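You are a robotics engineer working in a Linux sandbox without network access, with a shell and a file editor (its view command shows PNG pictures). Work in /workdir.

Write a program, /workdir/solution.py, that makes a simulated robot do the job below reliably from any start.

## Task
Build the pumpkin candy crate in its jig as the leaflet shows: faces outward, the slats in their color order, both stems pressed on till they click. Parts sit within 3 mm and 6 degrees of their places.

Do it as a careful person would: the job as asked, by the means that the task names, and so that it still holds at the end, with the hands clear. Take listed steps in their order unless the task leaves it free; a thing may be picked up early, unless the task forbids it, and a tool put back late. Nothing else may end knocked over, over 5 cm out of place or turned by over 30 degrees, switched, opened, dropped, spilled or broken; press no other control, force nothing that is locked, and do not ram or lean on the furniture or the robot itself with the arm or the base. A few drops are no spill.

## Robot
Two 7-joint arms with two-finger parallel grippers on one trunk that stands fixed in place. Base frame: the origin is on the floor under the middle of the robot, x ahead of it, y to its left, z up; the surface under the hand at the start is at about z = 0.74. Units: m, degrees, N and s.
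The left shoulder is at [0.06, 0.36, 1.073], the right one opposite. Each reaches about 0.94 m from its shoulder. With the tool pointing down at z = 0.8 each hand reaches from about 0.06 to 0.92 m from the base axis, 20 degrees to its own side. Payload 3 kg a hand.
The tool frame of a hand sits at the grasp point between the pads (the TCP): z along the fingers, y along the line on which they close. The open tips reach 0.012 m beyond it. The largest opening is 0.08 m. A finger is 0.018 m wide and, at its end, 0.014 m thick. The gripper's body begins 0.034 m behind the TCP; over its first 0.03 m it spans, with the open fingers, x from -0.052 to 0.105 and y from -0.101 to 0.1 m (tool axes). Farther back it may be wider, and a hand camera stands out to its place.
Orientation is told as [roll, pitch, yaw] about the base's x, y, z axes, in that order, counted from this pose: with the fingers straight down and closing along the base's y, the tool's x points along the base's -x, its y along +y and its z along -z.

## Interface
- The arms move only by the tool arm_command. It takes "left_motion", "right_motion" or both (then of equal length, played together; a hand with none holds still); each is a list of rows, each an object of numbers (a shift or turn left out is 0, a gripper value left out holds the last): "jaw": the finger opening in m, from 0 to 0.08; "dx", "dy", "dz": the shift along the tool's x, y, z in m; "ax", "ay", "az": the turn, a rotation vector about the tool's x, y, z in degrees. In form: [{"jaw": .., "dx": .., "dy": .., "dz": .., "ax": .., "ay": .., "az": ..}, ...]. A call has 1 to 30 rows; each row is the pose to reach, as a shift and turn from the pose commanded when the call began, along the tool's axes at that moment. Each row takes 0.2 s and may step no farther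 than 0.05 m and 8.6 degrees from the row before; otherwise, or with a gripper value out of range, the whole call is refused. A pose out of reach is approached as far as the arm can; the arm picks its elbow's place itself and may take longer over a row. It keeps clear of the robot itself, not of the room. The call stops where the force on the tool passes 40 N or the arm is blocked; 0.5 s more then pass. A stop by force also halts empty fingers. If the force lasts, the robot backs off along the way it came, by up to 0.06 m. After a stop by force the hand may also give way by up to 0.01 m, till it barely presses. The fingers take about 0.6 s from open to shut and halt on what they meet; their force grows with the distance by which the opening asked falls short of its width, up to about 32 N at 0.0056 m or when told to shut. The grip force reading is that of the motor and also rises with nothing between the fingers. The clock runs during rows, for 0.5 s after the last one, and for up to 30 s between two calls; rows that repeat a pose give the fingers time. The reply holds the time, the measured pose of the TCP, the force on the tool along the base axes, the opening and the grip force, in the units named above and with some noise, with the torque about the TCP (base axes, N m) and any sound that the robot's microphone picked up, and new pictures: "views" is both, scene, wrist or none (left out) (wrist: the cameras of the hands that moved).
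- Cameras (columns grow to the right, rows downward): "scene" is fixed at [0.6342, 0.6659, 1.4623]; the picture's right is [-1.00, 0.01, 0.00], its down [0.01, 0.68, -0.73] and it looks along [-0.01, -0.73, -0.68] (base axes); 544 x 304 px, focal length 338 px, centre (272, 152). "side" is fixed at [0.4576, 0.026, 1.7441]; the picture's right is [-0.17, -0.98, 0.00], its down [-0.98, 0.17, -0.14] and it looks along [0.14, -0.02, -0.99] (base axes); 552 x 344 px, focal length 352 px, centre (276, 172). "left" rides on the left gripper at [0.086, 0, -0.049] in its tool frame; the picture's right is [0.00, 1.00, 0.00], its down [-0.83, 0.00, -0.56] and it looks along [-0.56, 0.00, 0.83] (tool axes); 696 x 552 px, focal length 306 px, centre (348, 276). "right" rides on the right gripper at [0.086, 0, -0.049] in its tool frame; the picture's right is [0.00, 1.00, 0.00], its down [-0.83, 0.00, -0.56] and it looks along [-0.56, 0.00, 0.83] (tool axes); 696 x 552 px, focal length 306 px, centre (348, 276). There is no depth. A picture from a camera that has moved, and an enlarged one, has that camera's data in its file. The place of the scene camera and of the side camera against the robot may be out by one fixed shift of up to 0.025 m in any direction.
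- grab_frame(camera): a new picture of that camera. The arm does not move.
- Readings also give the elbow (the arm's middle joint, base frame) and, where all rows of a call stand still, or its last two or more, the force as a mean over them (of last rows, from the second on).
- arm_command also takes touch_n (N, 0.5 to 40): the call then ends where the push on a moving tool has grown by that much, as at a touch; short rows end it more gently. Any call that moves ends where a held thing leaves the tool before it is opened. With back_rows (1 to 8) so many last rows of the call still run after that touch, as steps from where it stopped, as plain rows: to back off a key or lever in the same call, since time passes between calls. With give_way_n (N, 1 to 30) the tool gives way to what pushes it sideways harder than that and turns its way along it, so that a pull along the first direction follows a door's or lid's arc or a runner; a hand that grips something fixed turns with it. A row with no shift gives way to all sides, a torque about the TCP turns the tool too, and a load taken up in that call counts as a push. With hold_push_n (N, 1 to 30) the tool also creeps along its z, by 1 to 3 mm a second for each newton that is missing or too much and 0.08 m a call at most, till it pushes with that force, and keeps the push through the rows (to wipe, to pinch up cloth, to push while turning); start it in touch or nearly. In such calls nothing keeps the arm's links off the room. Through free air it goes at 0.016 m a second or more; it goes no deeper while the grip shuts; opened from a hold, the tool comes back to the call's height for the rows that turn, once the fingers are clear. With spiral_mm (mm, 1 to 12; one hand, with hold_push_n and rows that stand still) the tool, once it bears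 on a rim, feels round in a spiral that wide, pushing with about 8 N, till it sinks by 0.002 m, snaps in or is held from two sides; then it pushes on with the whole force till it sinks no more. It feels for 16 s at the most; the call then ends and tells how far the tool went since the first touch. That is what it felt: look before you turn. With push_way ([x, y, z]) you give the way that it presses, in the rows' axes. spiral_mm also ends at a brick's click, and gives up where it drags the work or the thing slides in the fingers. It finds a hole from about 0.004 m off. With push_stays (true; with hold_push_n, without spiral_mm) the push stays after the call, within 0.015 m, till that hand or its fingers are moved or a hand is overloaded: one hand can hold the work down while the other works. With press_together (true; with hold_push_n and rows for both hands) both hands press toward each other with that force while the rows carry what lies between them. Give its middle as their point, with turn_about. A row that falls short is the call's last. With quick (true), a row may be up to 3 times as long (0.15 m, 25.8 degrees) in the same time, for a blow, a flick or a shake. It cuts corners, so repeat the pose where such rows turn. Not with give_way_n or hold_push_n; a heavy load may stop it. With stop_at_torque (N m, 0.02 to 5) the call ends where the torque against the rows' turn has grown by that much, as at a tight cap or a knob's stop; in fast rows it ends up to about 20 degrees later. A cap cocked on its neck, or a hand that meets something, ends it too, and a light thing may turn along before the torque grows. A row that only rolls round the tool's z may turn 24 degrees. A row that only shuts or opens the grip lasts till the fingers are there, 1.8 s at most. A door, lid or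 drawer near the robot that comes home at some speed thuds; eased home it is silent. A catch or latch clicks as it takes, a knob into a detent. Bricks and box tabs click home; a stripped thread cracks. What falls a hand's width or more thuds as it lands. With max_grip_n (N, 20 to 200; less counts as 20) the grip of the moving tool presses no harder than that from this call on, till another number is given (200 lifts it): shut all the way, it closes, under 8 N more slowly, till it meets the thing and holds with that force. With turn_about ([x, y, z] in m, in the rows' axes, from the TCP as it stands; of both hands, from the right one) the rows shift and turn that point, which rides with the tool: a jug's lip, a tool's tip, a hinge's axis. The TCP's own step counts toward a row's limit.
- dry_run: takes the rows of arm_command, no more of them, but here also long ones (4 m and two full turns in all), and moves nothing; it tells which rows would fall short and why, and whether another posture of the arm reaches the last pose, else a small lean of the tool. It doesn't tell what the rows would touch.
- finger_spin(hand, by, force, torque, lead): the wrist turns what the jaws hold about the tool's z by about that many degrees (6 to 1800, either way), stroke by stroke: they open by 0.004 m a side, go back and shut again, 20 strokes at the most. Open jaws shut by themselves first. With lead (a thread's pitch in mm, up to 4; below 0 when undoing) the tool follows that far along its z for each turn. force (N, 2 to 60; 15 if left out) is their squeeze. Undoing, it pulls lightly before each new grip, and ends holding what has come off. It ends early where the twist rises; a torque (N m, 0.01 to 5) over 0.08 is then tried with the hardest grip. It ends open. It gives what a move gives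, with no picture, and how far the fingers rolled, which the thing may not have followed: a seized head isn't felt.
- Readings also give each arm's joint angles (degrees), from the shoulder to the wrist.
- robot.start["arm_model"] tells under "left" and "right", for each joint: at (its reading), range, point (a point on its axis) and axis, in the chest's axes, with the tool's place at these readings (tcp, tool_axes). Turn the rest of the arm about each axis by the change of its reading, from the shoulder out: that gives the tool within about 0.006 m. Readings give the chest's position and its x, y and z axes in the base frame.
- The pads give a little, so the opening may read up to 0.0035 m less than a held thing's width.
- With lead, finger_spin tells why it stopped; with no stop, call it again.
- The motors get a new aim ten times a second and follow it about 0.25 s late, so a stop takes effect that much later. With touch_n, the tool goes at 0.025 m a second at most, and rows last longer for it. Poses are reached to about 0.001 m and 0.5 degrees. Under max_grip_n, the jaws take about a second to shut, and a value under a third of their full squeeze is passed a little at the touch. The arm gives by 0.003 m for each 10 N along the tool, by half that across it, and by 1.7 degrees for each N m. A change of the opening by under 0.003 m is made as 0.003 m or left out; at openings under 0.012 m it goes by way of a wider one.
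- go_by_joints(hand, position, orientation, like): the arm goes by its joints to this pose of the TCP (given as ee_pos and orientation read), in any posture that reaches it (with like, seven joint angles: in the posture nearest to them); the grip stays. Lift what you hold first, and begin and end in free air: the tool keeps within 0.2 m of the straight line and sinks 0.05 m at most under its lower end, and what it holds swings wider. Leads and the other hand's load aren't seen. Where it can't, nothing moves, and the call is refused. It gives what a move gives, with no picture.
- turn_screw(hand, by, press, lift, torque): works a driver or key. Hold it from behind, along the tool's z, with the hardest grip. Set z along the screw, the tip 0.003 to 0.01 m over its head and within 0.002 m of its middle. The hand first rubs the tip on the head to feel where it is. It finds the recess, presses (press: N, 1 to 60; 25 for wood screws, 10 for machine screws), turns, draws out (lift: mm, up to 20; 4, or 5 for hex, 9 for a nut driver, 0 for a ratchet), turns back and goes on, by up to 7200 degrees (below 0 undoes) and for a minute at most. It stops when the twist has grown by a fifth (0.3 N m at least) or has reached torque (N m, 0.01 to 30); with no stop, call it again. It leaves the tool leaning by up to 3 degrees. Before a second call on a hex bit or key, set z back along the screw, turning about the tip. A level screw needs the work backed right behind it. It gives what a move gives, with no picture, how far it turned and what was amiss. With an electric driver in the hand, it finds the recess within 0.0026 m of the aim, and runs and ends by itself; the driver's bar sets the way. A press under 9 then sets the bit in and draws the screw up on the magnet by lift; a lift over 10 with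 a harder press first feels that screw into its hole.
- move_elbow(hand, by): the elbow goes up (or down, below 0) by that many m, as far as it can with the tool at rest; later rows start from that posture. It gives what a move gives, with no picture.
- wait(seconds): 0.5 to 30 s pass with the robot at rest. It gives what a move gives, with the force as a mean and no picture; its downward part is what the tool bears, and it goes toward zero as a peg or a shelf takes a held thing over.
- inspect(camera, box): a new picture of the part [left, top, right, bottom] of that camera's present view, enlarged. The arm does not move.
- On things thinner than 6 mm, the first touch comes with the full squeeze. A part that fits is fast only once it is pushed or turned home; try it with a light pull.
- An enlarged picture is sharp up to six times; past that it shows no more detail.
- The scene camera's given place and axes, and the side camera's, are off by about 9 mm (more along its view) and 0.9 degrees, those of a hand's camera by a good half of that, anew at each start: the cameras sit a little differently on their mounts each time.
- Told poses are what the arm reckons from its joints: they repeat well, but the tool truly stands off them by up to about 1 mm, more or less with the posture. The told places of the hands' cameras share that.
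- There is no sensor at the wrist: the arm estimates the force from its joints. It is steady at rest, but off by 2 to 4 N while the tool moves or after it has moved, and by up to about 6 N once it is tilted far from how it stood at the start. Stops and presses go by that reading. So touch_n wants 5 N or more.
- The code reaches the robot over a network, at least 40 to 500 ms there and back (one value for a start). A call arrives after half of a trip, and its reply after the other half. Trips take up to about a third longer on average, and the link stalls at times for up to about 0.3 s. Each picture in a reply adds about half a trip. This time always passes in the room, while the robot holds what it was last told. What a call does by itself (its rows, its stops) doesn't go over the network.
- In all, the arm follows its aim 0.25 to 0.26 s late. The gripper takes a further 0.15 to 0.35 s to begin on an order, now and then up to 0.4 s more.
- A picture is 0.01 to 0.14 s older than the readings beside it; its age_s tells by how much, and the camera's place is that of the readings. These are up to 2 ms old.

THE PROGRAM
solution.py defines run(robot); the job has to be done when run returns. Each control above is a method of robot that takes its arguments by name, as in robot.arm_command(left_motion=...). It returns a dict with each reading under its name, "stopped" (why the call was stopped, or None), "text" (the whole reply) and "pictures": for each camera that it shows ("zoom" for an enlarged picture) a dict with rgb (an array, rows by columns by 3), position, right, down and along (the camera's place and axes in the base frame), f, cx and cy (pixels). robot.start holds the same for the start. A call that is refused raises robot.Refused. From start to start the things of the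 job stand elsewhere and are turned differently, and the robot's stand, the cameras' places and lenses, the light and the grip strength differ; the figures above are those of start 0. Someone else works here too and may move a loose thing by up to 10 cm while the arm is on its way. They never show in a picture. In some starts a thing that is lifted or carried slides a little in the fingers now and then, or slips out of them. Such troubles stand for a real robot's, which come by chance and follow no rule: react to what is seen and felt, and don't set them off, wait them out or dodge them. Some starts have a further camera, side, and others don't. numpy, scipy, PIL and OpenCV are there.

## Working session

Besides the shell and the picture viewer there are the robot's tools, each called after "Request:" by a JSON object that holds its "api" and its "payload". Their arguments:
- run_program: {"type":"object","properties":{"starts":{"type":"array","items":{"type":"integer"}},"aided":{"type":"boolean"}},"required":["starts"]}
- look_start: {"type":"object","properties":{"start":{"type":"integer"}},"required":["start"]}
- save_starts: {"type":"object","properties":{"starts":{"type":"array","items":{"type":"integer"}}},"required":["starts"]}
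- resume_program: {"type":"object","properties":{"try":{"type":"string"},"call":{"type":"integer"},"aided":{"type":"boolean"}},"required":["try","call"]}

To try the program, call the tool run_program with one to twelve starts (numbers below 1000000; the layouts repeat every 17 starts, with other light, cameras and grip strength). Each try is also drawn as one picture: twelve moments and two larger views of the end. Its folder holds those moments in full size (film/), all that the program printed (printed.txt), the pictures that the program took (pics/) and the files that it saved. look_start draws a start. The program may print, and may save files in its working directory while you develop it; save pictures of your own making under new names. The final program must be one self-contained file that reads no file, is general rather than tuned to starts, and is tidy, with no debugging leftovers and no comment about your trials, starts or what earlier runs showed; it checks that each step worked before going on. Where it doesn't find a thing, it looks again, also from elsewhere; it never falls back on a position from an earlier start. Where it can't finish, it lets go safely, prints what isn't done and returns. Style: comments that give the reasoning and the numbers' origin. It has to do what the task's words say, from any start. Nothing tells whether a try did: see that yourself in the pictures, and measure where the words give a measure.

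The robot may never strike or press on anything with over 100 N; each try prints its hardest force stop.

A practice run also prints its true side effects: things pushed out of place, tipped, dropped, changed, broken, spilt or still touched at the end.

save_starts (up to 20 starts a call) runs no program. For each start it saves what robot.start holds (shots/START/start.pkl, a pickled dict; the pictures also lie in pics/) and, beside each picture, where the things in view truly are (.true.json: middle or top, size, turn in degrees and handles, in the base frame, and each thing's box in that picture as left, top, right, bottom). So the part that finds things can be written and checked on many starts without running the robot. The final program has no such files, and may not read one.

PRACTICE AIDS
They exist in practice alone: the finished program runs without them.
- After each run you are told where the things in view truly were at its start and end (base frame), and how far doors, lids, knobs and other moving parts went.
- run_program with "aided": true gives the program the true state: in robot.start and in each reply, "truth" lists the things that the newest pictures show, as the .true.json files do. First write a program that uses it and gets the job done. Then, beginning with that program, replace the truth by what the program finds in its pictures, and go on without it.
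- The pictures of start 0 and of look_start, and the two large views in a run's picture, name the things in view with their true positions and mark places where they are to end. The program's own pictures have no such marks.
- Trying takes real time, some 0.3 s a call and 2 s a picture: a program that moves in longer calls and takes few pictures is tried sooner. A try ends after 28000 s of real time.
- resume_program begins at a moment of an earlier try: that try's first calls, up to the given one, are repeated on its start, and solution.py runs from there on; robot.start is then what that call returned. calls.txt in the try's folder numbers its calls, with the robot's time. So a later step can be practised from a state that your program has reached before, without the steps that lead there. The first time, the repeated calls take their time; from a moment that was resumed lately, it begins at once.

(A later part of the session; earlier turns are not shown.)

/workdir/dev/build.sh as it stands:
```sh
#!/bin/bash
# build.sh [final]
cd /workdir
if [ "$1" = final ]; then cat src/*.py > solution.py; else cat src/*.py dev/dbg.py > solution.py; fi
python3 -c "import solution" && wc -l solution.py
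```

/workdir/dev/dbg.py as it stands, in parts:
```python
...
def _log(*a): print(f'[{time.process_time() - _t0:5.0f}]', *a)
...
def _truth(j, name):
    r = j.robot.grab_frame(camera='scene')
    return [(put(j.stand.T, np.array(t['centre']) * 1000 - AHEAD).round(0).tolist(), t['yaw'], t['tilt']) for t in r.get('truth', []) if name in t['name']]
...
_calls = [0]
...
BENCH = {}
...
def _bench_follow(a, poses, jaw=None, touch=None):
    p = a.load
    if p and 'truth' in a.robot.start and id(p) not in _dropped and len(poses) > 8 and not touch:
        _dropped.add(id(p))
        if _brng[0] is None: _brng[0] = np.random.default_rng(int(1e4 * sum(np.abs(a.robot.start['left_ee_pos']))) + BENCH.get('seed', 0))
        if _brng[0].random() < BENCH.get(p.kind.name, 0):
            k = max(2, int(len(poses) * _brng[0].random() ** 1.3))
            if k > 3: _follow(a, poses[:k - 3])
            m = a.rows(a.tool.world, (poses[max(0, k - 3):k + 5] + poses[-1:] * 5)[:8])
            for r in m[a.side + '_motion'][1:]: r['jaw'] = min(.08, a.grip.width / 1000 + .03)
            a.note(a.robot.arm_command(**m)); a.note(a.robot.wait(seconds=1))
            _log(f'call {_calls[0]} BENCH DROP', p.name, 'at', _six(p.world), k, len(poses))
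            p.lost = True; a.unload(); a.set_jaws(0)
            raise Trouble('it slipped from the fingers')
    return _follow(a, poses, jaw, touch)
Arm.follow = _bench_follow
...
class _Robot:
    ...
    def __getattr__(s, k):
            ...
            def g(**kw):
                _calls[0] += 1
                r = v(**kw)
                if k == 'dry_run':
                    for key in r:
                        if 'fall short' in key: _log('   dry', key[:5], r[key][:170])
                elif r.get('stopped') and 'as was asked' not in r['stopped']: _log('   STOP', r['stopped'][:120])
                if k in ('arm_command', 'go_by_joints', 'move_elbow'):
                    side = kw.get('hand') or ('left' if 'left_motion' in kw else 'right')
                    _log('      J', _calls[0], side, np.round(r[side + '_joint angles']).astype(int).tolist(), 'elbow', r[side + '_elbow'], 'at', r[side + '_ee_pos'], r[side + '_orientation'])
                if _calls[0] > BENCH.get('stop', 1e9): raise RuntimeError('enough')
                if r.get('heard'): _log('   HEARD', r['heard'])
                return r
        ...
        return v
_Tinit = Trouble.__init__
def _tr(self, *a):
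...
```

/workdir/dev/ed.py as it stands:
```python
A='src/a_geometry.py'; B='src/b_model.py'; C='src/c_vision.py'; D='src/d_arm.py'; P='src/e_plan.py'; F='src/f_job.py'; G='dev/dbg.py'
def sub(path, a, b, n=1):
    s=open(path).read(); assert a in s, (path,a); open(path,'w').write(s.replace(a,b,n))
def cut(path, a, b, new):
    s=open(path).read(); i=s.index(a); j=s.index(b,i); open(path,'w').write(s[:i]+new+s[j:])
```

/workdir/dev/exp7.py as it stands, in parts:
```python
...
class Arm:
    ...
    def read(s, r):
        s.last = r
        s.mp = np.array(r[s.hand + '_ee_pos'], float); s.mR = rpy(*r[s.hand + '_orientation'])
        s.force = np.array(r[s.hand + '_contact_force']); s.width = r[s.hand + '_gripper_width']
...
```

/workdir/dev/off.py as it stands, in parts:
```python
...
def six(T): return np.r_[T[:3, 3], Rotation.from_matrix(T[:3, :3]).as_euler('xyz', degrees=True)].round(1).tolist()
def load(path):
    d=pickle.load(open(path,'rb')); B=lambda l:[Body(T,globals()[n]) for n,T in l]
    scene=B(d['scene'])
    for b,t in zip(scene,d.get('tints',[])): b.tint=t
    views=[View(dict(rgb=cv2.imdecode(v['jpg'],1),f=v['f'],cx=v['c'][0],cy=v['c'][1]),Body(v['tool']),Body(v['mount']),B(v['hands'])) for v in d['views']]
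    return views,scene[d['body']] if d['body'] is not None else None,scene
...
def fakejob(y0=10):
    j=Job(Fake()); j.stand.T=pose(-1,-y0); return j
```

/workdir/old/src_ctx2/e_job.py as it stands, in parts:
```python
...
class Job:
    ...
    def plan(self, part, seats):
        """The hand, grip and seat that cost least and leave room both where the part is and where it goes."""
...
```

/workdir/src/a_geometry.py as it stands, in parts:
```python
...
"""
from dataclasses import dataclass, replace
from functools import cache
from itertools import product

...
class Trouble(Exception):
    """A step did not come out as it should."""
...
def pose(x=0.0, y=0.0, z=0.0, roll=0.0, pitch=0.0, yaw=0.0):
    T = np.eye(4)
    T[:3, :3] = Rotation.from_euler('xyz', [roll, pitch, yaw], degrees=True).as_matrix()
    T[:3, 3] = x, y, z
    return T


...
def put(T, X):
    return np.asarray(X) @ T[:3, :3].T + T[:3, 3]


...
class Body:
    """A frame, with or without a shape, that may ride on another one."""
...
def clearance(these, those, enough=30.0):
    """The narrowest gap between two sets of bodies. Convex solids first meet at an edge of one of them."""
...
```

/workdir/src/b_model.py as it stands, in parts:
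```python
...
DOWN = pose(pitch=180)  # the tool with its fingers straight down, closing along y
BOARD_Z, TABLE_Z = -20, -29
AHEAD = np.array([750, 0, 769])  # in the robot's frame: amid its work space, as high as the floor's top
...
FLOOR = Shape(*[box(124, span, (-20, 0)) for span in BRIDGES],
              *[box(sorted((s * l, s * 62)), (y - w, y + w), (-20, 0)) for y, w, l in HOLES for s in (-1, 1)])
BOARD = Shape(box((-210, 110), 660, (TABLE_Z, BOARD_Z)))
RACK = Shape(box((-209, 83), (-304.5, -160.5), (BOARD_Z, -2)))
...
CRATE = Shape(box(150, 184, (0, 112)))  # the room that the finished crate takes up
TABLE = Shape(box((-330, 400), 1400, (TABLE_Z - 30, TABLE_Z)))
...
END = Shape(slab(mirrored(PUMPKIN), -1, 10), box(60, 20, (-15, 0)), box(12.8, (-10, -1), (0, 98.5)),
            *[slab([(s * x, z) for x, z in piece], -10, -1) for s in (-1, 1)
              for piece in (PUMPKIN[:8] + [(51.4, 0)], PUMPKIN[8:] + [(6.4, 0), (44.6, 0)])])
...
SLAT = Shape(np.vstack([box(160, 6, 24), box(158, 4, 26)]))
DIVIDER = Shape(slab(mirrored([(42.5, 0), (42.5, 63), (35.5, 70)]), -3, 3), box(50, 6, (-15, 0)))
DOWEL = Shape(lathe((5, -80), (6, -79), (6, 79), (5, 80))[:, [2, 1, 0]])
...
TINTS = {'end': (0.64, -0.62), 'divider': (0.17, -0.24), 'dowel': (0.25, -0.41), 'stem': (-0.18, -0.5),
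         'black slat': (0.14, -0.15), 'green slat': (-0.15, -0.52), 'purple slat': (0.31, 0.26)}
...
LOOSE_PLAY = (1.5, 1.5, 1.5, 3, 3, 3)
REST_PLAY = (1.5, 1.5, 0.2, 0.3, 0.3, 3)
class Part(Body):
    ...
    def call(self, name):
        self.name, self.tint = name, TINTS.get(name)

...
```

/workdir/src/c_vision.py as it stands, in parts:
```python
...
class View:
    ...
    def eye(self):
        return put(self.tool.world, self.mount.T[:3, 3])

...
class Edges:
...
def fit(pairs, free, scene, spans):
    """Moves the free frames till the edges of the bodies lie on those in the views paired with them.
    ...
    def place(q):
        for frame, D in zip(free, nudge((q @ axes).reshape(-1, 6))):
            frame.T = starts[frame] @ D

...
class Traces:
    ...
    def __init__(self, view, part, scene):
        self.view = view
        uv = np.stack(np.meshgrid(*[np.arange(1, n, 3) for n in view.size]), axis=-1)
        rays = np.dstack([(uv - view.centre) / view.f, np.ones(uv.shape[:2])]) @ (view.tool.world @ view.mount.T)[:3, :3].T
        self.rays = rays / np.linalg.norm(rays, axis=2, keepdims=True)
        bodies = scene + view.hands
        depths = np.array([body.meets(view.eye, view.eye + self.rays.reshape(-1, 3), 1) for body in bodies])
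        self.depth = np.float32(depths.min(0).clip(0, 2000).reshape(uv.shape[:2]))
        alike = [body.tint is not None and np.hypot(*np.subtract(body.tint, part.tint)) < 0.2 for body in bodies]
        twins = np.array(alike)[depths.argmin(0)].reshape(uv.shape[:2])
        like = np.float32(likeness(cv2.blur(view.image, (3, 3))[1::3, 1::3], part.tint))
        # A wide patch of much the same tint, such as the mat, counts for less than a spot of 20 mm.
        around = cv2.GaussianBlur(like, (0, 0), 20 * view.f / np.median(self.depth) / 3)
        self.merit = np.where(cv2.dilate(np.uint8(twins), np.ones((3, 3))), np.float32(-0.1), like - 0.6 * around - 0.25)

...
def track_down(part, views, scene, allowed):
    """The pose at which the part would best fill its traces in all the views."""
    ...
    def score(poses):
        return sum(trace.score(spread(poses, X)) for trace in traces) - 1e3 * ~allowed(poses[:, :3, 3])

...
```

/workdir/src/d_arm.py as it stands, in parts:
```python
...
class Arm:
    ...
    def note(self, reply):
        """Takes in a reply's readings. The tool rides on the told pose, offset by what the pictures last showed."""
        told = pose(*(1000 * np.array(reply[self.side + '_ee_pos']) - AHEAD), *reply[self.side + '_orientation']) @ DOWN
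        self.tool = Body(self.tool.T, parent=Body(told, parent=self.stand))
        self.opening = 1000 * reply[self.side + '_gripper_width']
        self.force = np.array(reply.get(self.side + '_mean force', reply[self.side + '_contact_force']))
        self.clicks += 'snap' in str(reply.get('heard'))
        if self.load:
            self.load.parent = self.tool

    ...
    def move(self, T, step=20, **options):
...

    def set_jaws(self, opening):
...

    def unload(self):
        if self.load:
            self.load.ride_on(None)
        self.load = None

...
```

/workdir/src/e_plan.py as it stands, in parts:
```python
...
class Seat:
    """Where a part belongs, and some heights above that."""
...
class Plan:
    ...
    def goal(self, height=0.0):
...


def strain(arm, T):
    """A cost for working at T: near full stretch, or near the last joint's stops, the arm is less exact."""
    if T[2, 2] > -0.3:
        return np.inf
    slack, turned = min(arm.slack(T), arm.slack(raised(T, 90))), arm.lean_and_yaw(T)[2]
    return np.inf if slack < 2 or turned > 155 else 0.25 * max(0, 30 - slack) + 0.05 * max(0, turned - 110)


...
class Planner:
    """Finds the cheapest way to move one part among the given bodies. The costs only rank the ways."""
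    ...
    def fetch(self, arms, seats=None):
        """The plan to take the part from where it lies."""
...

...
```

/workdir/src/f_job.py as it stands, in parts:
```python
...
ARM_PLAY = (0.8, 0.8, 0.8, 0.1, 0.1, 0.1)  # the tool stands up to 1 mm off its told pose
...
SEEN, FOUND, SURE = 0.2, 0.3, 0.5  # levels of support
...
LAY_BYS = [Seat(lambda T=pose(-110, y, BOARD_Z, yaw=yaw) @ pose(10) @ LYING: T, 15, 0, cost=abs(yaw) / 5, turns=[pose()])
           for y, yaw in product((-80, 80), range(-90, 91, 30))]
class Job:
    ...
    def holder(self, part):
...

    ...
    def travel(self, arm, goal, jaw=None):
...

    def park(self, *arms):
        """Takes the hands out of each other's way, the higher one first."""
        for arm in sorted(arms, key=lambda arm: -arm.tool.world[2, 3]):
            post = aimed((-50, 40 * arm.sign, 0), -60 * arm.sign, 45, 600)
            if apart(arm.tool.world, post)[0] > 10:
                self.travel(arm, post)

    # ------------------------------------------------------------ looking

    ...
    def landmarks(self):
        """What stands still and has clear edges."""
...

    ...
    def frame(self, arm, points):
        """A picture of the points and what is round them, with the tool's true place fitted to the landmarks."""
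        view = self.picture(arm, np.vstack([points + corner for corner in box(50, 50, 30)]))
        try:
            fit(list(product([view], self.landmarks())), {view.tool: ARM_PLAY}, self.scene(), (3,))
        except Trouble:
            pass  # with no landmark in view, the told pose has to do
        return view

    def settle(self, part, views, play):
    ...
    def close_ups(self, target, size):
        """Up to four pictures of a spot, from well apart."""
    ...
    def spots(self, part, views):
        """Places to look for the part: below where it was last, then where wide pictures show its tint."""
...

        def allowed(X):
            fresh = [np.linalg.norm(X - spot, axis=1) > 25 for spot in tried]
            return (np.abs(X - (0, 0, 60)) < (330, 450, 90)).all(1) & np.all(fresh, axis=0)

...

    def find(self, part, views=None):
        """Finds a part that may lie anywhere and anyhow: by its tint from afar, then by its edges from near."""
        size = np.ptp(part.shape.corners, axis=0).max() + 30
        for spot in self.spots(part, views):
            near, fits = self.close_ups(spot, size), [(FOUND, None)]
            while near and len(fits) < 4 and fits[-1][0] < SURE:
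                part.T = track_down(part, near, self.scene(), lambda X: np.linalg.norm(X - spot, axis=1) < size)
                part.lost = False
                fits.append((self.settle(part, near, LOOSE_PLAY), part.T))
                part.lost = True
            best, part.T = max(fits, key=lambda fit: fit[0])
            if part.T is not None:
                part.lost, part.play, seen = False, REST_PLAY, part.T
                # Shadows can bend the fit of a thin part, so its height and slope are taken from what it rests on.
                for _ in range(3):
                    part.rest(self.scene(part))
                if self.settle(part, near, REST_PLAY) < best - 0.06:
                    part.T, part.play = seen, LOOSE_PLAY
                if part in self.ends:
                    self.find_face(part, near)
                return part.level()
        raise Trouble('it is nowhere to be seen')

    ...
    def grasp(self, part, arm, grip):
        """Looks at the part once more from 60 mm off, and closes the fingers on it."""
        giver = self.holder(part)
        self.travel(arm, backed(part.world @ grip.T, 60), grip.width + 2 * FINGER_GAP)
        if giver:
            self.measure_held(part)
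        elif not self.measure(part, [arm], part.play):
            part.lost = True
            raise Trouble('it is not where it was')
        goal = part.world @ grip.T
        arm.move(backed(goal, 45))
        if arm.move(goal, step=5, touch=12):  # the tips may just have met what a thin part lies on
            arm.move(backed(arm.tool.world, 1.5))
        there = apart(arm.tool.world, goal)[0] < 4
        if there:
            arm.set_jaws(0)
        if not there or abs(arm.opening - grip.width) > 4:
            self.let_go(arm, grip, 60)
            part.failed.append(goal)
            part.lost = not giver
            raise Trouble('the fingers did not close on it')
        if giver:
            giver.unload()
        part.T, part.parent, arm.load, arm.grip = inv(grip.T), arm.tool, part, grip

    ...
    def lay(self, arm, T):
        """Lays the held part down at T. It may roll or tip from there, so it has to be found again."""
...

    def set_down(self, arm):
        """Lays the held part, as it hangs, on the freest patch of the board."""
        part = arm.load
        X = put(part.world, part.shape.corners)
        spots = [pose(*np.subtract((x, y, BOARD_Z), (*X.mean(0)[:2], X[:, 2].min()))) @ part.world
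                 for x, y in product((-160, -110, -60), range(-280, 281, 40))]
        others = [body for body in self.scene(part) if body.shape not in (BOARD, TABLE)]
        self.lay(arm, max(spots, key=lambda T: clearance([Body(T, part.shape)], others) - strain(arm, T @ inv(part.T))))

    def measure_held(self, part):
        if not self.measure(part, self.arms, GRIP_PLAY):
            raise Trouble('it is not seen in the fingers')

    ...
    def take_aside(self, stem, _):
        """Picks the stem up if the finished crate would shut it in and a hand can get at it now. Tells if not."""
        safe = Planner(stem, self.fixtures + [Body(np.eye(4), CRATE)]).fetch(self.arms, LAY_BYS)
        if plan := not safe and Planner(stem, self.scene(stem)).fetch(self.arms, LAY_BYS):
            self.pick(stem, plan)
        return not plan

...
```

```bash
cd /workdir && grep -E " J |dry|PLAN" runs/016_start0/log.txt | cut -c9-170 | sed 's/   */ /g' | awk '{k=$3$4$5$6; if (k!=p) print; p=k}' | head -60
```

```text
 J 1 left [9, -14, 8, 135, 2, 60, 16] elbow [0.0579, 0.349, 1.399] at [0.5002, 0.2201, 1.0686] [0.0, 0.0, 0.0]
 J 2 right [9, -14, 8, 135, 2, 60, 16] elbow [0.058, -0.3481, 1.3989] at [0.5005, -0.2205, 1.0686] [0.0, 0.0, 0.0]
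 J 5 right [13, -19, -9, 127, 7, 66, -59] elbow [0.04, -0.3779, 1.3979] at [0.5362, -0.3141, 1.1616] [0.0, -10.8, 60.1]
 J 7 left [12, 14, 10, 116, -3, 50, 24] elbow [0.2089, 0.3139, 1.36] at [0.608, 0.1418, 0.9687] [0.0, 0.0, 0.0]
 J 10 left [-2, 27, 5, 92, -6, 75, -15] elbow [0.277, 0.3609, 1.317] at [0.6891, 0.353, 0.982] [-0.2, 14.3, -19.4]
 J 13 left [-15, 16, 17, 118, 8, 44, -80] elbow [0.2258, 0.3801, 1.3539] at [0.6581, 0.327, 0.9492] [-0.1, -10.7, -74.8]
 J 16 left [11, 8, 12, 142, -6, 10, 4] elbow [0.176, 0.319, 1.3759] at [0.5552, 0.1341, 0.9252] [-0.1, -20.9, -24.7]
 J 19 left [29, 25, 4, 100, -2, 55, 84] elbow [0.2401, 0.2552, 1.3251] at [0.6183, 0.0091, 0.9678] [-0.1, 0.1, 50.3]
 J 21 left [11, -19, -11, 127, 6, 67, -61] elbow [0.038, 0.3801, 1.3979] at [0.5347, 0.3372, 1.1623] [-0.2, -10.5, -59.6]
 J 23 right [20, 16, 4, 114, -1, 51, 24] elbow [0.2118, -0.298, 1.3558] at [0.6084, -0.1179, 0.9682] [-0.2, 0.3, 0.4]
 J 26 right [5, 28, -1, 91, -3, 75, -15] elbow [0.28, -0.343, 1.3139] at [0.6933, -0.3291, 0.9815] [0.1, 14.1, 20.1]
 J 29 right [-7, 17, 11, 117, 10, 44, -79] elbow [0.229, -0.3649, 1.352] at [0.6613, -0.3024, 0.9491] [-0.2, -10.7, 75.7]
 J 32 right [20, 9, 6, 140, -4, 11, 5] elbow [0.179, -0.3071, 1.373] at [0.557, -0.1099, 0.9267] [0.4, -20.5, 25.1]
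 J 35 right [36, 27, -2, 96, 1, 57, 83] elbow [0.2389, -0.2349, 1.3158] at [0.6188, 0.0147, 0.9685] [0.1, 0.0, -50.0]
 J 37 right [20, -19, -16, 127, 4, 65, -57] elbow [0.042, -0.3909, 1.3981] at [0.5373, -0.3155, 1.1606] [-0.2, -10.7, 60.3]
 J 39 left [20, 15, 0, 126, 1, 38, -50] elbow [0.2111, 0.304, 1.3569] at [0.582, 0.1668, 0.9029] [0.3, -0.9, -70.0]
 J 42 left [41, 10, -15, 143, -17, 14, 42] elbow [0.1729, 0.2909, 1.3721] at [0.5247, 0.1318, 0.8898] [-0.2, -15.7, -0.2]
 J 45 left [23, 38, -5, 85, 12, 84, 14] elbow [0.303, 0.265, 1.27] at [0.6265, 0.1312, 0.9054] [0.1, 28.8, 0.3]
 J 48 left [46, 20, -20, 119, 9, 42, 91] elbow [0.207, 0.247, 1.342] at [0.5821, 0.0955, 0.9032] [0.3, -0.9, 70.0]
 J 51 left [38, -23, -34, 127, -4, 66, -53] elbow [0.04, 0.433, 1.3911] at [0.5345, 0.3363, 1.1597] [0.0, -11.1, -59.9]
 J 54 right [28, 22, -7, 117, 5, 40, -52] elbow [0.2372, -0.276, 1.3351] at [0.6148, -0.137, 0.8901] [-0.1, -1.0, 70.2]
 J 57 right [65, 22, -33, 129, -2, 22, 56] elbow [0.1799, -0.2131, 1.3389] at [0.5621, -0.0782, 0.8766] [0.1, -15.8, -20.1]
 J 60 right [29, 50, -13, 68, 18, 92, 13] elbow [0.3261, -0.2351, 1.216] at [0.6609, -0.1026, 0.8916] [-0.1, 29.4, 0.1]
 J 63 right [57, 31, -31, 109, 21, 46, 85] elbow [0.2169, -0.1959, 1.3081] at [0.6152, -0.0661, 0.8893] [0.1, -0.6, -69.9]
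 J 66 right [49, -26, -41, 127, -9, 66, -46] elbow [0.0471, -0.4569, 1.3838] at [0.534, -0.3165, 1.1616] [-0.3, -10.8, 60.0]
call 73 PLAN end right cost 4.8 drop 0 w 20 grip [0.0, 0.0, 93.0, 0.0, -20.0, 0.0] from [15.0, -190.0, 91.0, 0.0, -20.0, 0.0] to [0.0, 82.0, 93.0, 0.0, -20.0, 0.0
 J 74 right [48, 40, -37, 99, 31, 31, -3] elbow [0.268, -0.205, 1.271] at [0.7658, -0.1793, 0.9196] [0.0, -20.1, -0.1]
 J 76 right [47, 42, -35, 99, 32, 29, -3] elbow [0.273, -0.2041, 1.265] at [0.7654, -0.1803, 0.9046] [0.0, -20.1, -0.1]
 J 77 right [44, 46, -31, 98, 34, 26, -5] elbow [0.2891, -0.201, 1.2429] at [0.7666, -0.1797, 0.8589] [0.3, -20.0, 0.2]
 J 79 right [46, 44, -34, 98, 34, 28, -5] elbow [0.28, -0.2011, 1.2551] at [0.7665, -0.18, 0.8845] [0.3, -20.0, 0.2]
 J 81 right [57, 62, -36, 63, 26, 46, 26] elbow [0.272, -0.1282, 1.161] at [0.7506, 0.0916, 0.8916] [0.2, -20.0, 0.2]
 J 83 left [44, -4, -36, 130, 18, 39, -55] elbow [0.1238, 0.3662, 1.393] at [0.6083, 0.2608, 1.0535] [0.2, -20.6, -50.3]
 J 86 right [56, 64, -36, 62, 26, 46, 26] elbow [0.2741, -0.1269, 1.154] at [0.7516, 0.0921, 0.8793] [0.2, -20.0, 0.2]
 J 89 right [56, 63, -35, 62, 26, 46, 26] elbow [0.275, -0.1279, 1.1548] at [0.7512, 0.0926, 0.8795] [0.5, -19.6, 0.4]
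 J 95 right [55, 65, -35, 62, 26, 44, 26] elbow [0.2779, -0.127, 1.1451] at [0.7519, 0.0921, 0.861] [0.4, -19.8, 0.4]
 J 99 right [57, 62, -38, 62, 27, 48, 25] elbow [0.27, -0.128, 1.165] at [0.7518, 0.0921, 0.9052] [0.4, -19.8, 0.4]
 J 102 left [38, -23, -34, 127, -4, 66, -52] elbow [0.0398, 0.435, 1.3901] at [0.5345, 0.3362, 1.1602] [0.1, -11.0, -59.9]
 J 103 right [56, -29, -46, 127, -13, 66, -43] elbow [0.053, -0.4782, 1.3771] at [0.5349, -0.3172, 1.1598] [0.0, -11.1, 60.0]
call 105 PLAN end right cost 0.6 drop 0 w 20 grip [0.0, 0.0, 89.0, 0.0, -0.0, 180.0] from [15.0, -275.0, 87.0, 0.0, -0.0, -0.0] to [0.0, -82.0, 89.0, 0.0, -0.0, -
 J 106 right [42, 49, -47, 84, 38, 63, -12] elbow [0.3039, -0.2179, 1.236] at [0.766, -0.2659, 0.9153] [-0.2, -0.2, 0.2]
 J 108 right [42, 51, -46, 84, 39, 62, -12] elbow [0.309, -0.2171, 1.2301] at [0.7661, -0.2651, 0.9008] [-0.2, 0.2, -0.3]
 J 109 right [40, 54, -43, 85, 41, 58, -14] elbow [0.318, -0.2159, 1.212] at [0.7661, -0.2651, 0.855] [0.3, -0.2, 0.2]
 J 111 right [42, 52, -46, 85, 41, 60, -14] elbow [0.312, -0.215, 1.222] at [0.766, -0.2649, 0.8806] [0.3, -0.2, 0.2]
 J 113 right [50, 57, -42, 72, 38, 65, 6] elbow [0.2939, -0.168, 1.196] at [0.7509, -0.0719, 0.8874] [0.0, -0.1, 0.1]
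 J 115 left [48, 4, -24, 123, 18, 36, -39] elbow [0.149, 0.3111, 1.3829] at [0.6086, 0.0992, 1.0532] [0.0, -21.0, -50.0]
 J 118 right [49, 58, -41, 71, 38, 65, 6] elbow [0.297, -0.1679, 1.1888] at [0.751, -0.0713, 0.8759] [0.0, 0.4, 0.1]
```

```bash
cd /workdir && sed -n '/call 208 FIND/,/call 247 PLAN/p' runs/015_start1/log.txt | cut -c1-170
```

```text
[  131] call 208 FIND black slat
[  132]   close-ups of [-77. 158.   0.] 4
[  139]   v036 sup 0.40 black slat [-72.1, 193.2, -4.5, -82.9, -8.5, -89.6] bias [ 0.2 -0.1 -0.2] [ 0.4 -0.  -0.6]
[  147]   v037 sup 0.39 black slat [-72.2, 200.0, -5.5, -97.0, 8.5, 90.3] bias [ 0.1 -0.1 -0.2] [ 0.4  0.  -0.6]
[  154]   v038 sup 0.40 black slat [-72.1, 192.0, -4.3, 83.0, 8.5, 90.4] bias [ 0.2 -0.1 -0.2] [ 0.4  0.  -0.6]
[  156]   v039 sup 0.38 black slat [-72.0, 192.9, -5.6, -90.0, -8.6, -89.7] bias [ 0.2 -0.2 -0.2] [ 0.4  0.  -0.6]
[  156]   found [-72.0, 192.9, -5.6, -90.0, -8.6, -89.7] axis [ 1.  0. -0.]
[  156] call 223 PLAN black slat left cost 17.0 drop 0.0 w 26 grip [50.0, -5.0, 0.0, 90.0, 0.0, -0.0] from [-71.8, 144.2, 6.8, -0.0, -8.6, -89.7] to None slack 155 155
[  157]   v040 sup 0.41 black slat [-75.8, 188.7, -6.1, -89.6, -8.5, -89.7] bias [-0.2 -0.2  0.2]
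[  157] call 230 TROUBLE the fingers did not close on it
Trouble with the black slat: the fingers did not close on it.
[  157] call 230 FIND black slat
[  158]   close-ups of [-76. 189.  -0.] 4
[  165]   v041 sup 0.67 black slat [-76.3, 193.4, 4.5, 0.5, -8.5, -89.4] bias [ 0.1 -0.2 -0.2] [ 0.3 -0.1 -0.4]
[  166]   v042 sup 0.67 black slat [-76.4, 193.4, 4.6, 0.4, -8.5, -89.4] bias [ 0.  -0.2 -0.2] [ 0.3 -0.1 -0.4]
[  166]   found [-76.4, 193.4, 4.6, 0.4, -8.5, -89.4] axis [-0.01  0.15  0.99]
[  168] call 247 PLAN black slat left cost 18.5 drop 0 w 6 grip [47.0, 0.0, 12.0, 0.0, 15.0, 180.0] from [-76.0, 148.7, 23.4, -0.5, 23.5, 90.5] to [-48.6, 46.6, 25.0, -0.
```

```bash
cd /workdir && python3 - <<'EOF'
import cv2,numpy as np
a=cv2.imread('runs/015_start1/v039.jpg'); b=cv2.imread('runs/015_start1/v042.jpg')
cv2.imwrite('/tmp/a.png',cv2.resize(np.vstack([a,b]),None,fx=.7,fy=.7,interpolation=cv2.INTER_AREA))
EOF
```

```text
(no output)
```

View /tmp/a.png

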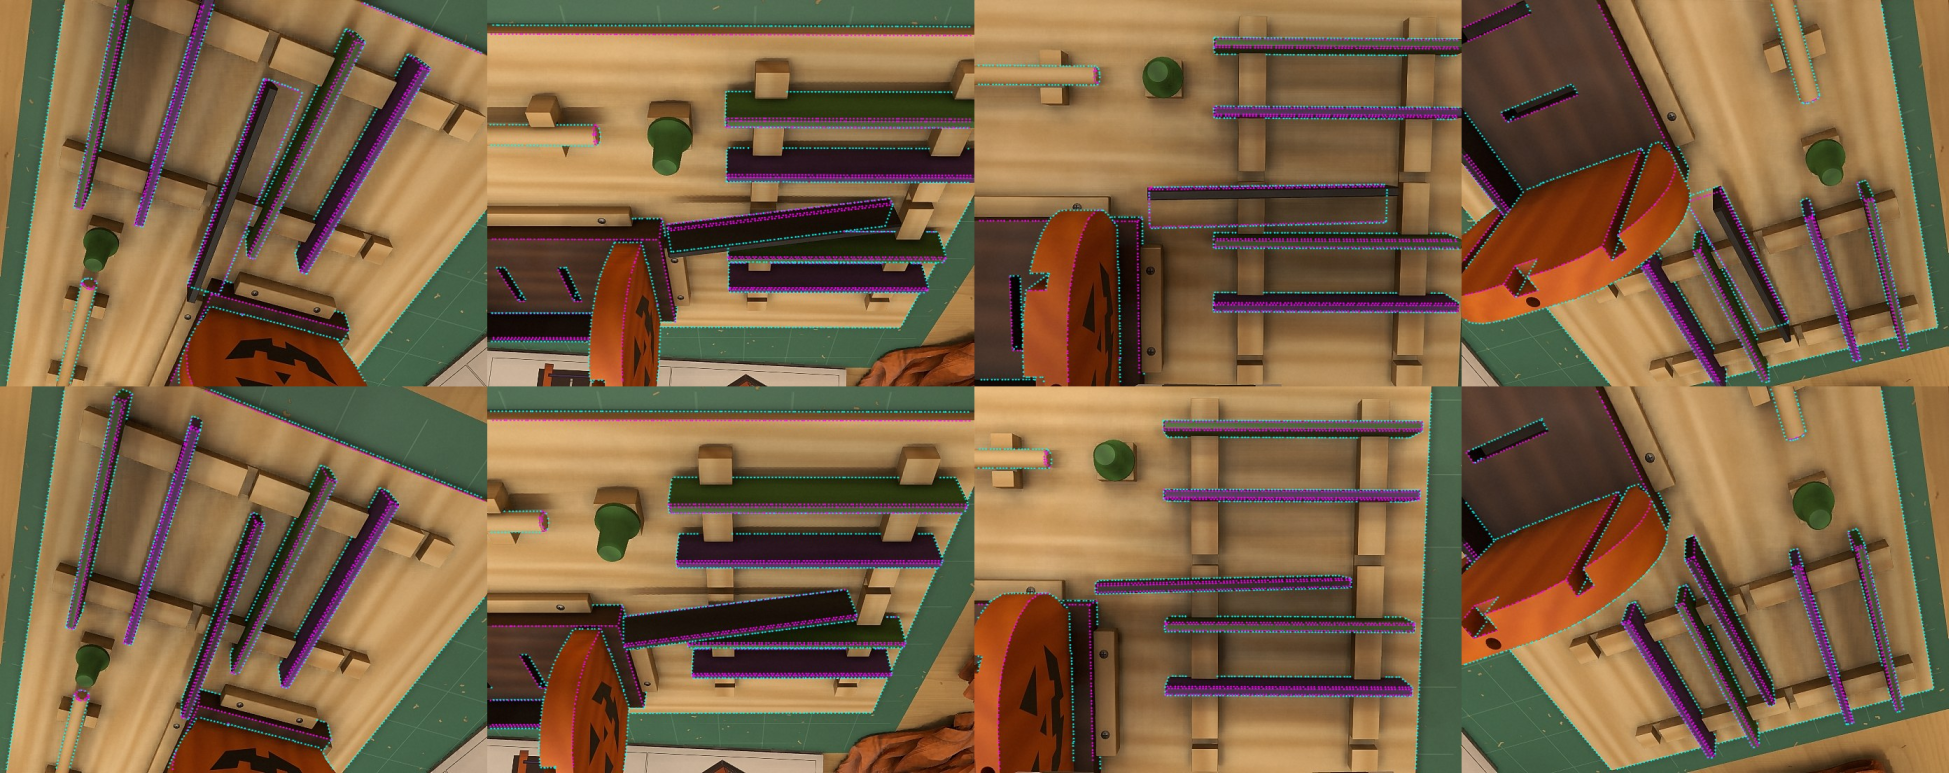

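```bash
cd /workdir && cat > /tmp/e.py <<'EOF'
exec(open('dev/ed.py').read())
# posture
sub(D,'''        told = pose(*(1000 * np.array(reply[self.side + '_ee_pos']) - AHEAD), *reply[self.side + '_orientation']) @ DOWN
''','''        self.position, self.orientation, self.joints = (reply[f'{self.side}_{key}'] for key in ('ee_pos', 'orientation', 'joint angles'))
        told = pose(*(1000 * np.array(self.position) - AHEAD), *self.orientation) @ DOWN
''')
sub(D,'''    def unload(self):''','''    def straighten(self):
        """The first and third joints creep against each other from move to move. This unwinds them before one stops."""
        if abs(self.joints[2]) > 15:
            with suppress(self.robot.Refused):
                self.note(self.robot.go_by_joints(hand=self.side, position=self.position, orientation=self.orientation,
                                                  like=self.robot.start[self.side + '_joint angles']))

    def unload(self):''')
sub(A,"from dataclasses","from contextlib import suppress\nfrom dataclasses")
sub(A,"from functools import cache\n","")
sub(F,'''                self.travel(arm, post)
''','''                self.travel(arm, post)
            arm.straighten()
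''')
sub(F,'''        try:
            fit(list(product([view], self.landmarks())), {view.tool: ARM_PLAY}, self.scene(), (3,))
        except Trouble:
            pass  # with no landmark in view, the told pose has to do
''','''        with suppress(Trouble):  # with no landmark in view, the told pose has to do
            fit(list(product([view], self.landmarks())), {view.tool: ARM_PLAY}, self.scene(), (3,))
''')
# lean cost
sub(P,'''    return np.inf if slack < 2 or turned > 155 else 0.25 * max(0, 30 - slack) + 0.05 * max(0, turned - 110)''',
'''    if slack < 2 or turned > 155:
        return np.inf
    return 0.25 * max(0, 30 - slack) + 0.05 * max(0, turned - 110) + 25 * max(0, T[2, 2] + 0.65)''')
sub(P,"near full stretch, or near the last joint's stops, the arm is less exact","near full stretch, near the last joint's stops or leaning far, the arm is less exact")
# set down
cut(F,"        spots = [pose(*np.subtract","    def measure_held",'''        footed = pose(*-X.mean(0)[:2], -X[:, 2].min()) @ part.world
        others = [body for body in self.scene(part) if body.shape not in (BOARD, TABLE)]
        patches = [Seat(lambda T=T: T, 15, 0, cost=30 - gap, turns=[pose()])
                   for x, y, yaw in product((-170, -110, -50), range(-280, 281, 40), range(0, 360, 90))
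                   if (gap := clearance([Body(T := pose(x, y, BOARD_Z, yaw=yaw) @ footed, part.shape)], others)) > 2]
        if not (plan := patches and Planner(part, self.scene(part)).place(arm, patches)):
            raise Trouble('there is nowhere to lay it')
        self.lay(arm, plan.goal())

''')
sub(F,'''        safe = Planner(stem, self.fixtures + [Body(np.eye(4), CRATE)]).fetch(self.arms, LAY_BYS)
        if plan := not safe and Planner''','''        later = Planner(stem, self.fixtures + [Body(np.eye(4), CRATE)]).fetch(self.arms)
        if plan := (not later or later.cost > 8) and Planner''')
sub(F,'''        if not there or abs(arm.opening - grip.width) > 4:''','''        # A stem that is met at a slant turns between the pads, to as little as its girth.
        if not there or not min(grip.width, 22 if part in self.stems else np.inf) - 4 < arm.opening < grip.width + 4:''')
# hypotheses
sub(C,"- 1e3 * ~allowed(poses[:, :3, 3])","- 1e3 * ~allowed(poses)")
sub(C,'''        # A wide patch''','''        if part.tint == TINTS['black slat']:  # wood in grey shade has its tint, but is not half as dark as lit wood
            green = cv2.blur(view.image[..., 1], (3, 3))[1::3, 1::3]
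            like *= ((np.percentile(green, 90) - green - 0.5) / 0.3).clip(0, 1)
        # A wide patch''')
sub(F,'''        def allowed(X):
            fresh = [np.linalg.norm(X - spot, axis=1) > 25 for spot in tried]
''','''        def allowed(poses):
            X = poses[:, :3, 3]
            fresh = [np.linalg.norm(X - spot, axis=1) > 25 for spot in tried]
''')
cut(F,"    def find(self, part","                # Shadows can bend",'''    def recognise(self, part, views, spot, size):
        """The best support and pose for the part near the spot. Each try is turned 30 degrees from those before."""
        fits, tried = [(FOUND, None)], []

        def allowed(poses):
            fresh = [(poses[:, :3, :3] * T[:3, :3]).sum((1, 2)) < 1 + 2 * np.cos(np.radians(30)) for T in tried]
            return (np.linalg.norm(poses[:, :3, 3] - spot, axis=1) < size) & np.all(fresh, axis=0)

        while views and len(fits) <= (4 if part.kind.axis is None else 2) and fits[-1][0] < SURE:
            part.T = track_down(part, views, self.scene(), allowed)
            tried += [part.T @ turn for turn in part.kind.turns]
            part.lost = False
            fits.append((self.settle(part, views, LOOSE_PLAY), part.T))
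            part.lost = True
        return max(fits, key=lambda fit: fit[0])

    def find(self, part, views=None):
        """Finds a part that may lie anywhere and anyhow: by its tint from afar, then by its edges from near."""
        size = np.ptp(part.shape.corners, axis=0).max() + 30
        for spot in self.spots(part, views):
            near = self.close_ups(spot, size)
            best, part.T = self.recognise(part, near, spot, size)
            if part.T is not None:
                part.lost, part.play, seen = False, REST_PLAY, part.T
''')
sub(G,"_Tinit = ",'''_deliver = Job.deliver
def _bench_deliver(j, part, seats, take):
    try: _deliver(j, part, seats, take)
    except Trouble:
        if 'truth' not in j.robot.start or part in j.ends or j.holder(part): raise
        _log('BENCH gives up on', part.name, _truth(j, part.name.split()[0])); j.park(*j.arms)
Job.deliver = _bench_deliver
_Tinit = ''')
sub(G,"            p.lost = True; a.unload(); a.set_jaws(0)\n","            p.lost = True; a.unload(); a.set_jaws(0)\n            _log('   BENCH truth', _truth(_J[0], p.name.split()[0]))\n")
sub(G,"""                    _log('      J', _calls[0], side,""","""                    if k == 'go_by_joints': _log('      J', _calls[0], side,""")
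EOF
python3 /tmp/e.py && dev/build.sh && cat > /tmp/t10.py <<'EOF'
exec(open('dev/off.py').read())
j=fakejob()
for p,kind in [a.split(':') for a in sys.argv[1:]]:
    views,b,scene=load(f'runs/{p}.pkl')
    sc=[x for x in scene if x is not b]
    st=Part(kind.split()[-1],b.T); st.call(kind); spot=put(b.T,st.middle); t=time.time(); st.lost=True
    j.scene=lambda *w:sc+[st]*(not st.lost and st not in w); j.landmarks=lambda:[x for x in sc if x.shape in (FLOOR,BOARD,RACK,END,SLAT,DOWEL,DIVIDER)]
    _s=Job.settle
    def settle(*a):
        s=_s(j,*a); print('   ',round(s,2),six(st.T)); return s
    j.settle=settle
    s,T=j.recognise(st,views,spot,np.ptp(st.shape.corners,axis=0).max()+30)
    print(p,round(s,2),T is not None and six(T),round(time.time()-t,1))
EOF
python3 /tmp/t10.py "015_start1/v036:black slat" "013_start0/v056:purple slat"
```

```text
1486 solution.py
    0.66 [-82.0, 193.5, 4.5, -179.5, -8.5, -89.7]
015_start1/v036 0.66 [-82.0, 193.5, 4.5, -179.5, -8.5, -89.7] 5.6
    0.44 [-144.6, 224.0, -1.9, -99.6, 0.2, -87.8]
    0.3 [-151.2, 220.7, 9.2, -17.0, 0.3, -87.7]
    0.29 [-147.7, 225.9, -7.6, 137.2, -0.5, 92.4]
    0.45 [-144.2, 225.1, -5.1, -82.7, 0.1, -87.9]
013_start0/v056 0.45 [-144.2, 225.1, -5.1, -82.7, 0.1, -87.9] 17.5
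```

Request:
{"api": "run_program", "payload": {"starts": [0,4]}}

```text
start 0: the program ran to its end; ended at 961 s after 622 calls; force stops 0; side effects: none; picture: runs/017_start0/film.png
truly, at the start (base frame, m): pumpkin end middle [0.766, -0.18, 0.815], turned 90.0 degrees; crate divider middle [0.606, -0.18, 0.794], turned -90.0 degrees; pumpkin end middle [0.766, -0.265, 0.815], turned -90.0 degrees; crate divider middle [0.606, -0.265, 0.794], turned -90.0 degrees; black crate slat middle [0.66, 0.245, 0.765], turned -90.0 degrees; black crate slat middle [0.786, 0.245, 0.765], turned -90.0 degrees; green crate slat middle [0.576, 0.245, 0.765], turned -90.0 degrees; green crate slat middle [0.702, 0.245, 0.765], turned -90.0 degrees; purple crate slat middle [0.618, 0.245, 0.765], turned -90.0 degrees; purple crate slat middle [0.744, 0.245, 0.765], turned -90.0 degrees; dowel handle middle [0.595, 0.01, 0.765], turned -90.0 degrees; pumpkin stem middle [0.596, 0.132, 0.772], turned -90.0 degrees; pumpkin stem middle [0.631, -0.102, 0.76], turned 105.0 degrees; folded orange t-shirt middle [0.706, 0.496, 0.771], turned -89.0 degrees; folded orange t-shirt middle [0.716, 0.5, 0.75], turned -91.0 degrees; crate assembly board middle [0.701, 0.01, 0.753], turned -90.0 degrees
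truly, at the end (base frame, m): pumpkin end middle [0.751, 0.093, 0.817], turned 90.0 degrees; crate divider middle [0.751, 0.035, 0.796], turned -90.0 degrees; pumpkin end middle [0.751, -0.071, 0.817], turned -90.0 degrees; crate divider middle [0.751, -0.013, 0.796], turned -90.0 degrees; black crate slat middle [0.703, 0.012, 0.782], turned -90.0 degrees; black crate slat middle [0.8, 0.011, 0.782], turned -90.0 degrees; green crate slat middle [0.703, 0.011, 0.808], turned -90.0 degrees; green crate slat middle [0.8, 0.011, 0.808], turned -90.0 degrees; purple crate slat middle [0.703, 0.01, 0.834], turned -90.0 degrees; purple crate slat middle [0.799, 0.012, 0.834], turned -90.0 degrees; dowel handle middle [0.751, 0.01, 0.873], turned -90.0 degrees; pumpkin stem middle [0.751, 0.097, 0.89], turned -86.0 degrees; pumpkin stem middle [0.751, -0.076, 0.89], turned -42.0 degrees
placed 13 calls 622 cpu 201 |

start 4: the program ran to its end; ended at 1052 s after 608 calls; force stops 0; side effects: cr stem2 is still touched; picture: runs/017_start4/film.png
truly, at the start (base frame, m): pumpkin end middle [0.766, -0.13, 0.815], turned 90.0 degrees; crate divider middle [0.606, -0.13, 0.794], turned -90.0 degrees; pumpkin end middle [0.766, -0.215, 0.815], turned -90.0 degrees; crate divider middle [0.606, -0.215, 0.794], turned -90.0 degrees; black crate slat middle [0.66, 0.295, 0.765], turned -90.0 degrees; black crate slat middle [0.786, 0.295, 0.765], turned -90.0 degrees; green crate slat middle [0.576, 0.295, 0.765], turned -90.0 degrees; green crate slat middle [0.702, 0.295, 0.765], turned -90.0 degrees; purple crate slat middle [0.618, 0.295, 0.765], turned -90.0 degrees; purple crate slat middle [0.744, 0.295, 0.765], turned -90.0 degrees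; dowel handle middle [0.595, 0.06, 0.765], turned -90.0 degrees; pumpkin stem middle [0.563, 0.182, 0.76], turned 170.0 degrees; pumpkin stem middle [0.757, -0.081, 0.76], turned 3.0 degrees; crate floor middle [0.751, 0.06, 0.759], turned -90.0 degrees; crate assembly board middle [0.701, 0.06, 0.753], turned -90.0 degrees; pumpkin lid middle [0.786, -0.365, 0.777], turned -90.0 degrees
truly, at the end (base frame, m): pumpkin end middle [0.751, 0.143, 0.817], turned 90.0 degrees; crate divider middle [0.751, 0.084, 0.796], turned -90.0 degrees; pumpkin end middle [0.751, -0.021, 0.817], turned -90.0 degrees; crate divider middle [0.751, 0.037, 0.796], turned -90.0 degrees; black crate slat middle [0.703, 0.06, 0.782], turned -90.0 degrees; black crate slat middle [0.799, 0.061, 0.782], turned -90.0 degrees; green crate slat middle [0.703, 0.061, 0.808], turned -90.0 degrees; green crate slat middle [0.799, 0.061, 0.808], turned -90.0 degrees; purple crate slat middle [0.703, 0.061, 0.834], turned -90.0 degrees; purple crate slat middle [0.799, 0.061, 0.834], turned -90.0 degrees; dowel handle middle [0.752, 0.06, 0.873], turned -90.0 degrees; pumpkin stem middle [0.563, 0.182, 0.76], turned 169.0 degrees; pumpkin stem middle [0.75, 0.147, 0.919], turned -168.0 degrees; crate floor middle [0.751, 0.061, 0.759], turned -90.0 degrees; crate assembly board middle [0.701, 0.06, 0.753], turned -90.0 degrees; crate leaflet middle [1.024, 0.148, 0.873], turned -84.0 degrees
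placed 11 calls 608 cpu 206 | ngers | [  202] call 585 TROUBLE it is not seen in the fingers | [  203] call 592 TROUBLE it is not seen in the fingers | [  205] call 599 TROUBLE it is not seen in the fingers | [  206] call 606 TROUBLE it is not seen in the fingers | [  206] call 606 TROUBLE the stem could not be put in place | Not finished: the stem could not be put in place | [  206] call 608 TROUBLE there is nowhere to lay it
```

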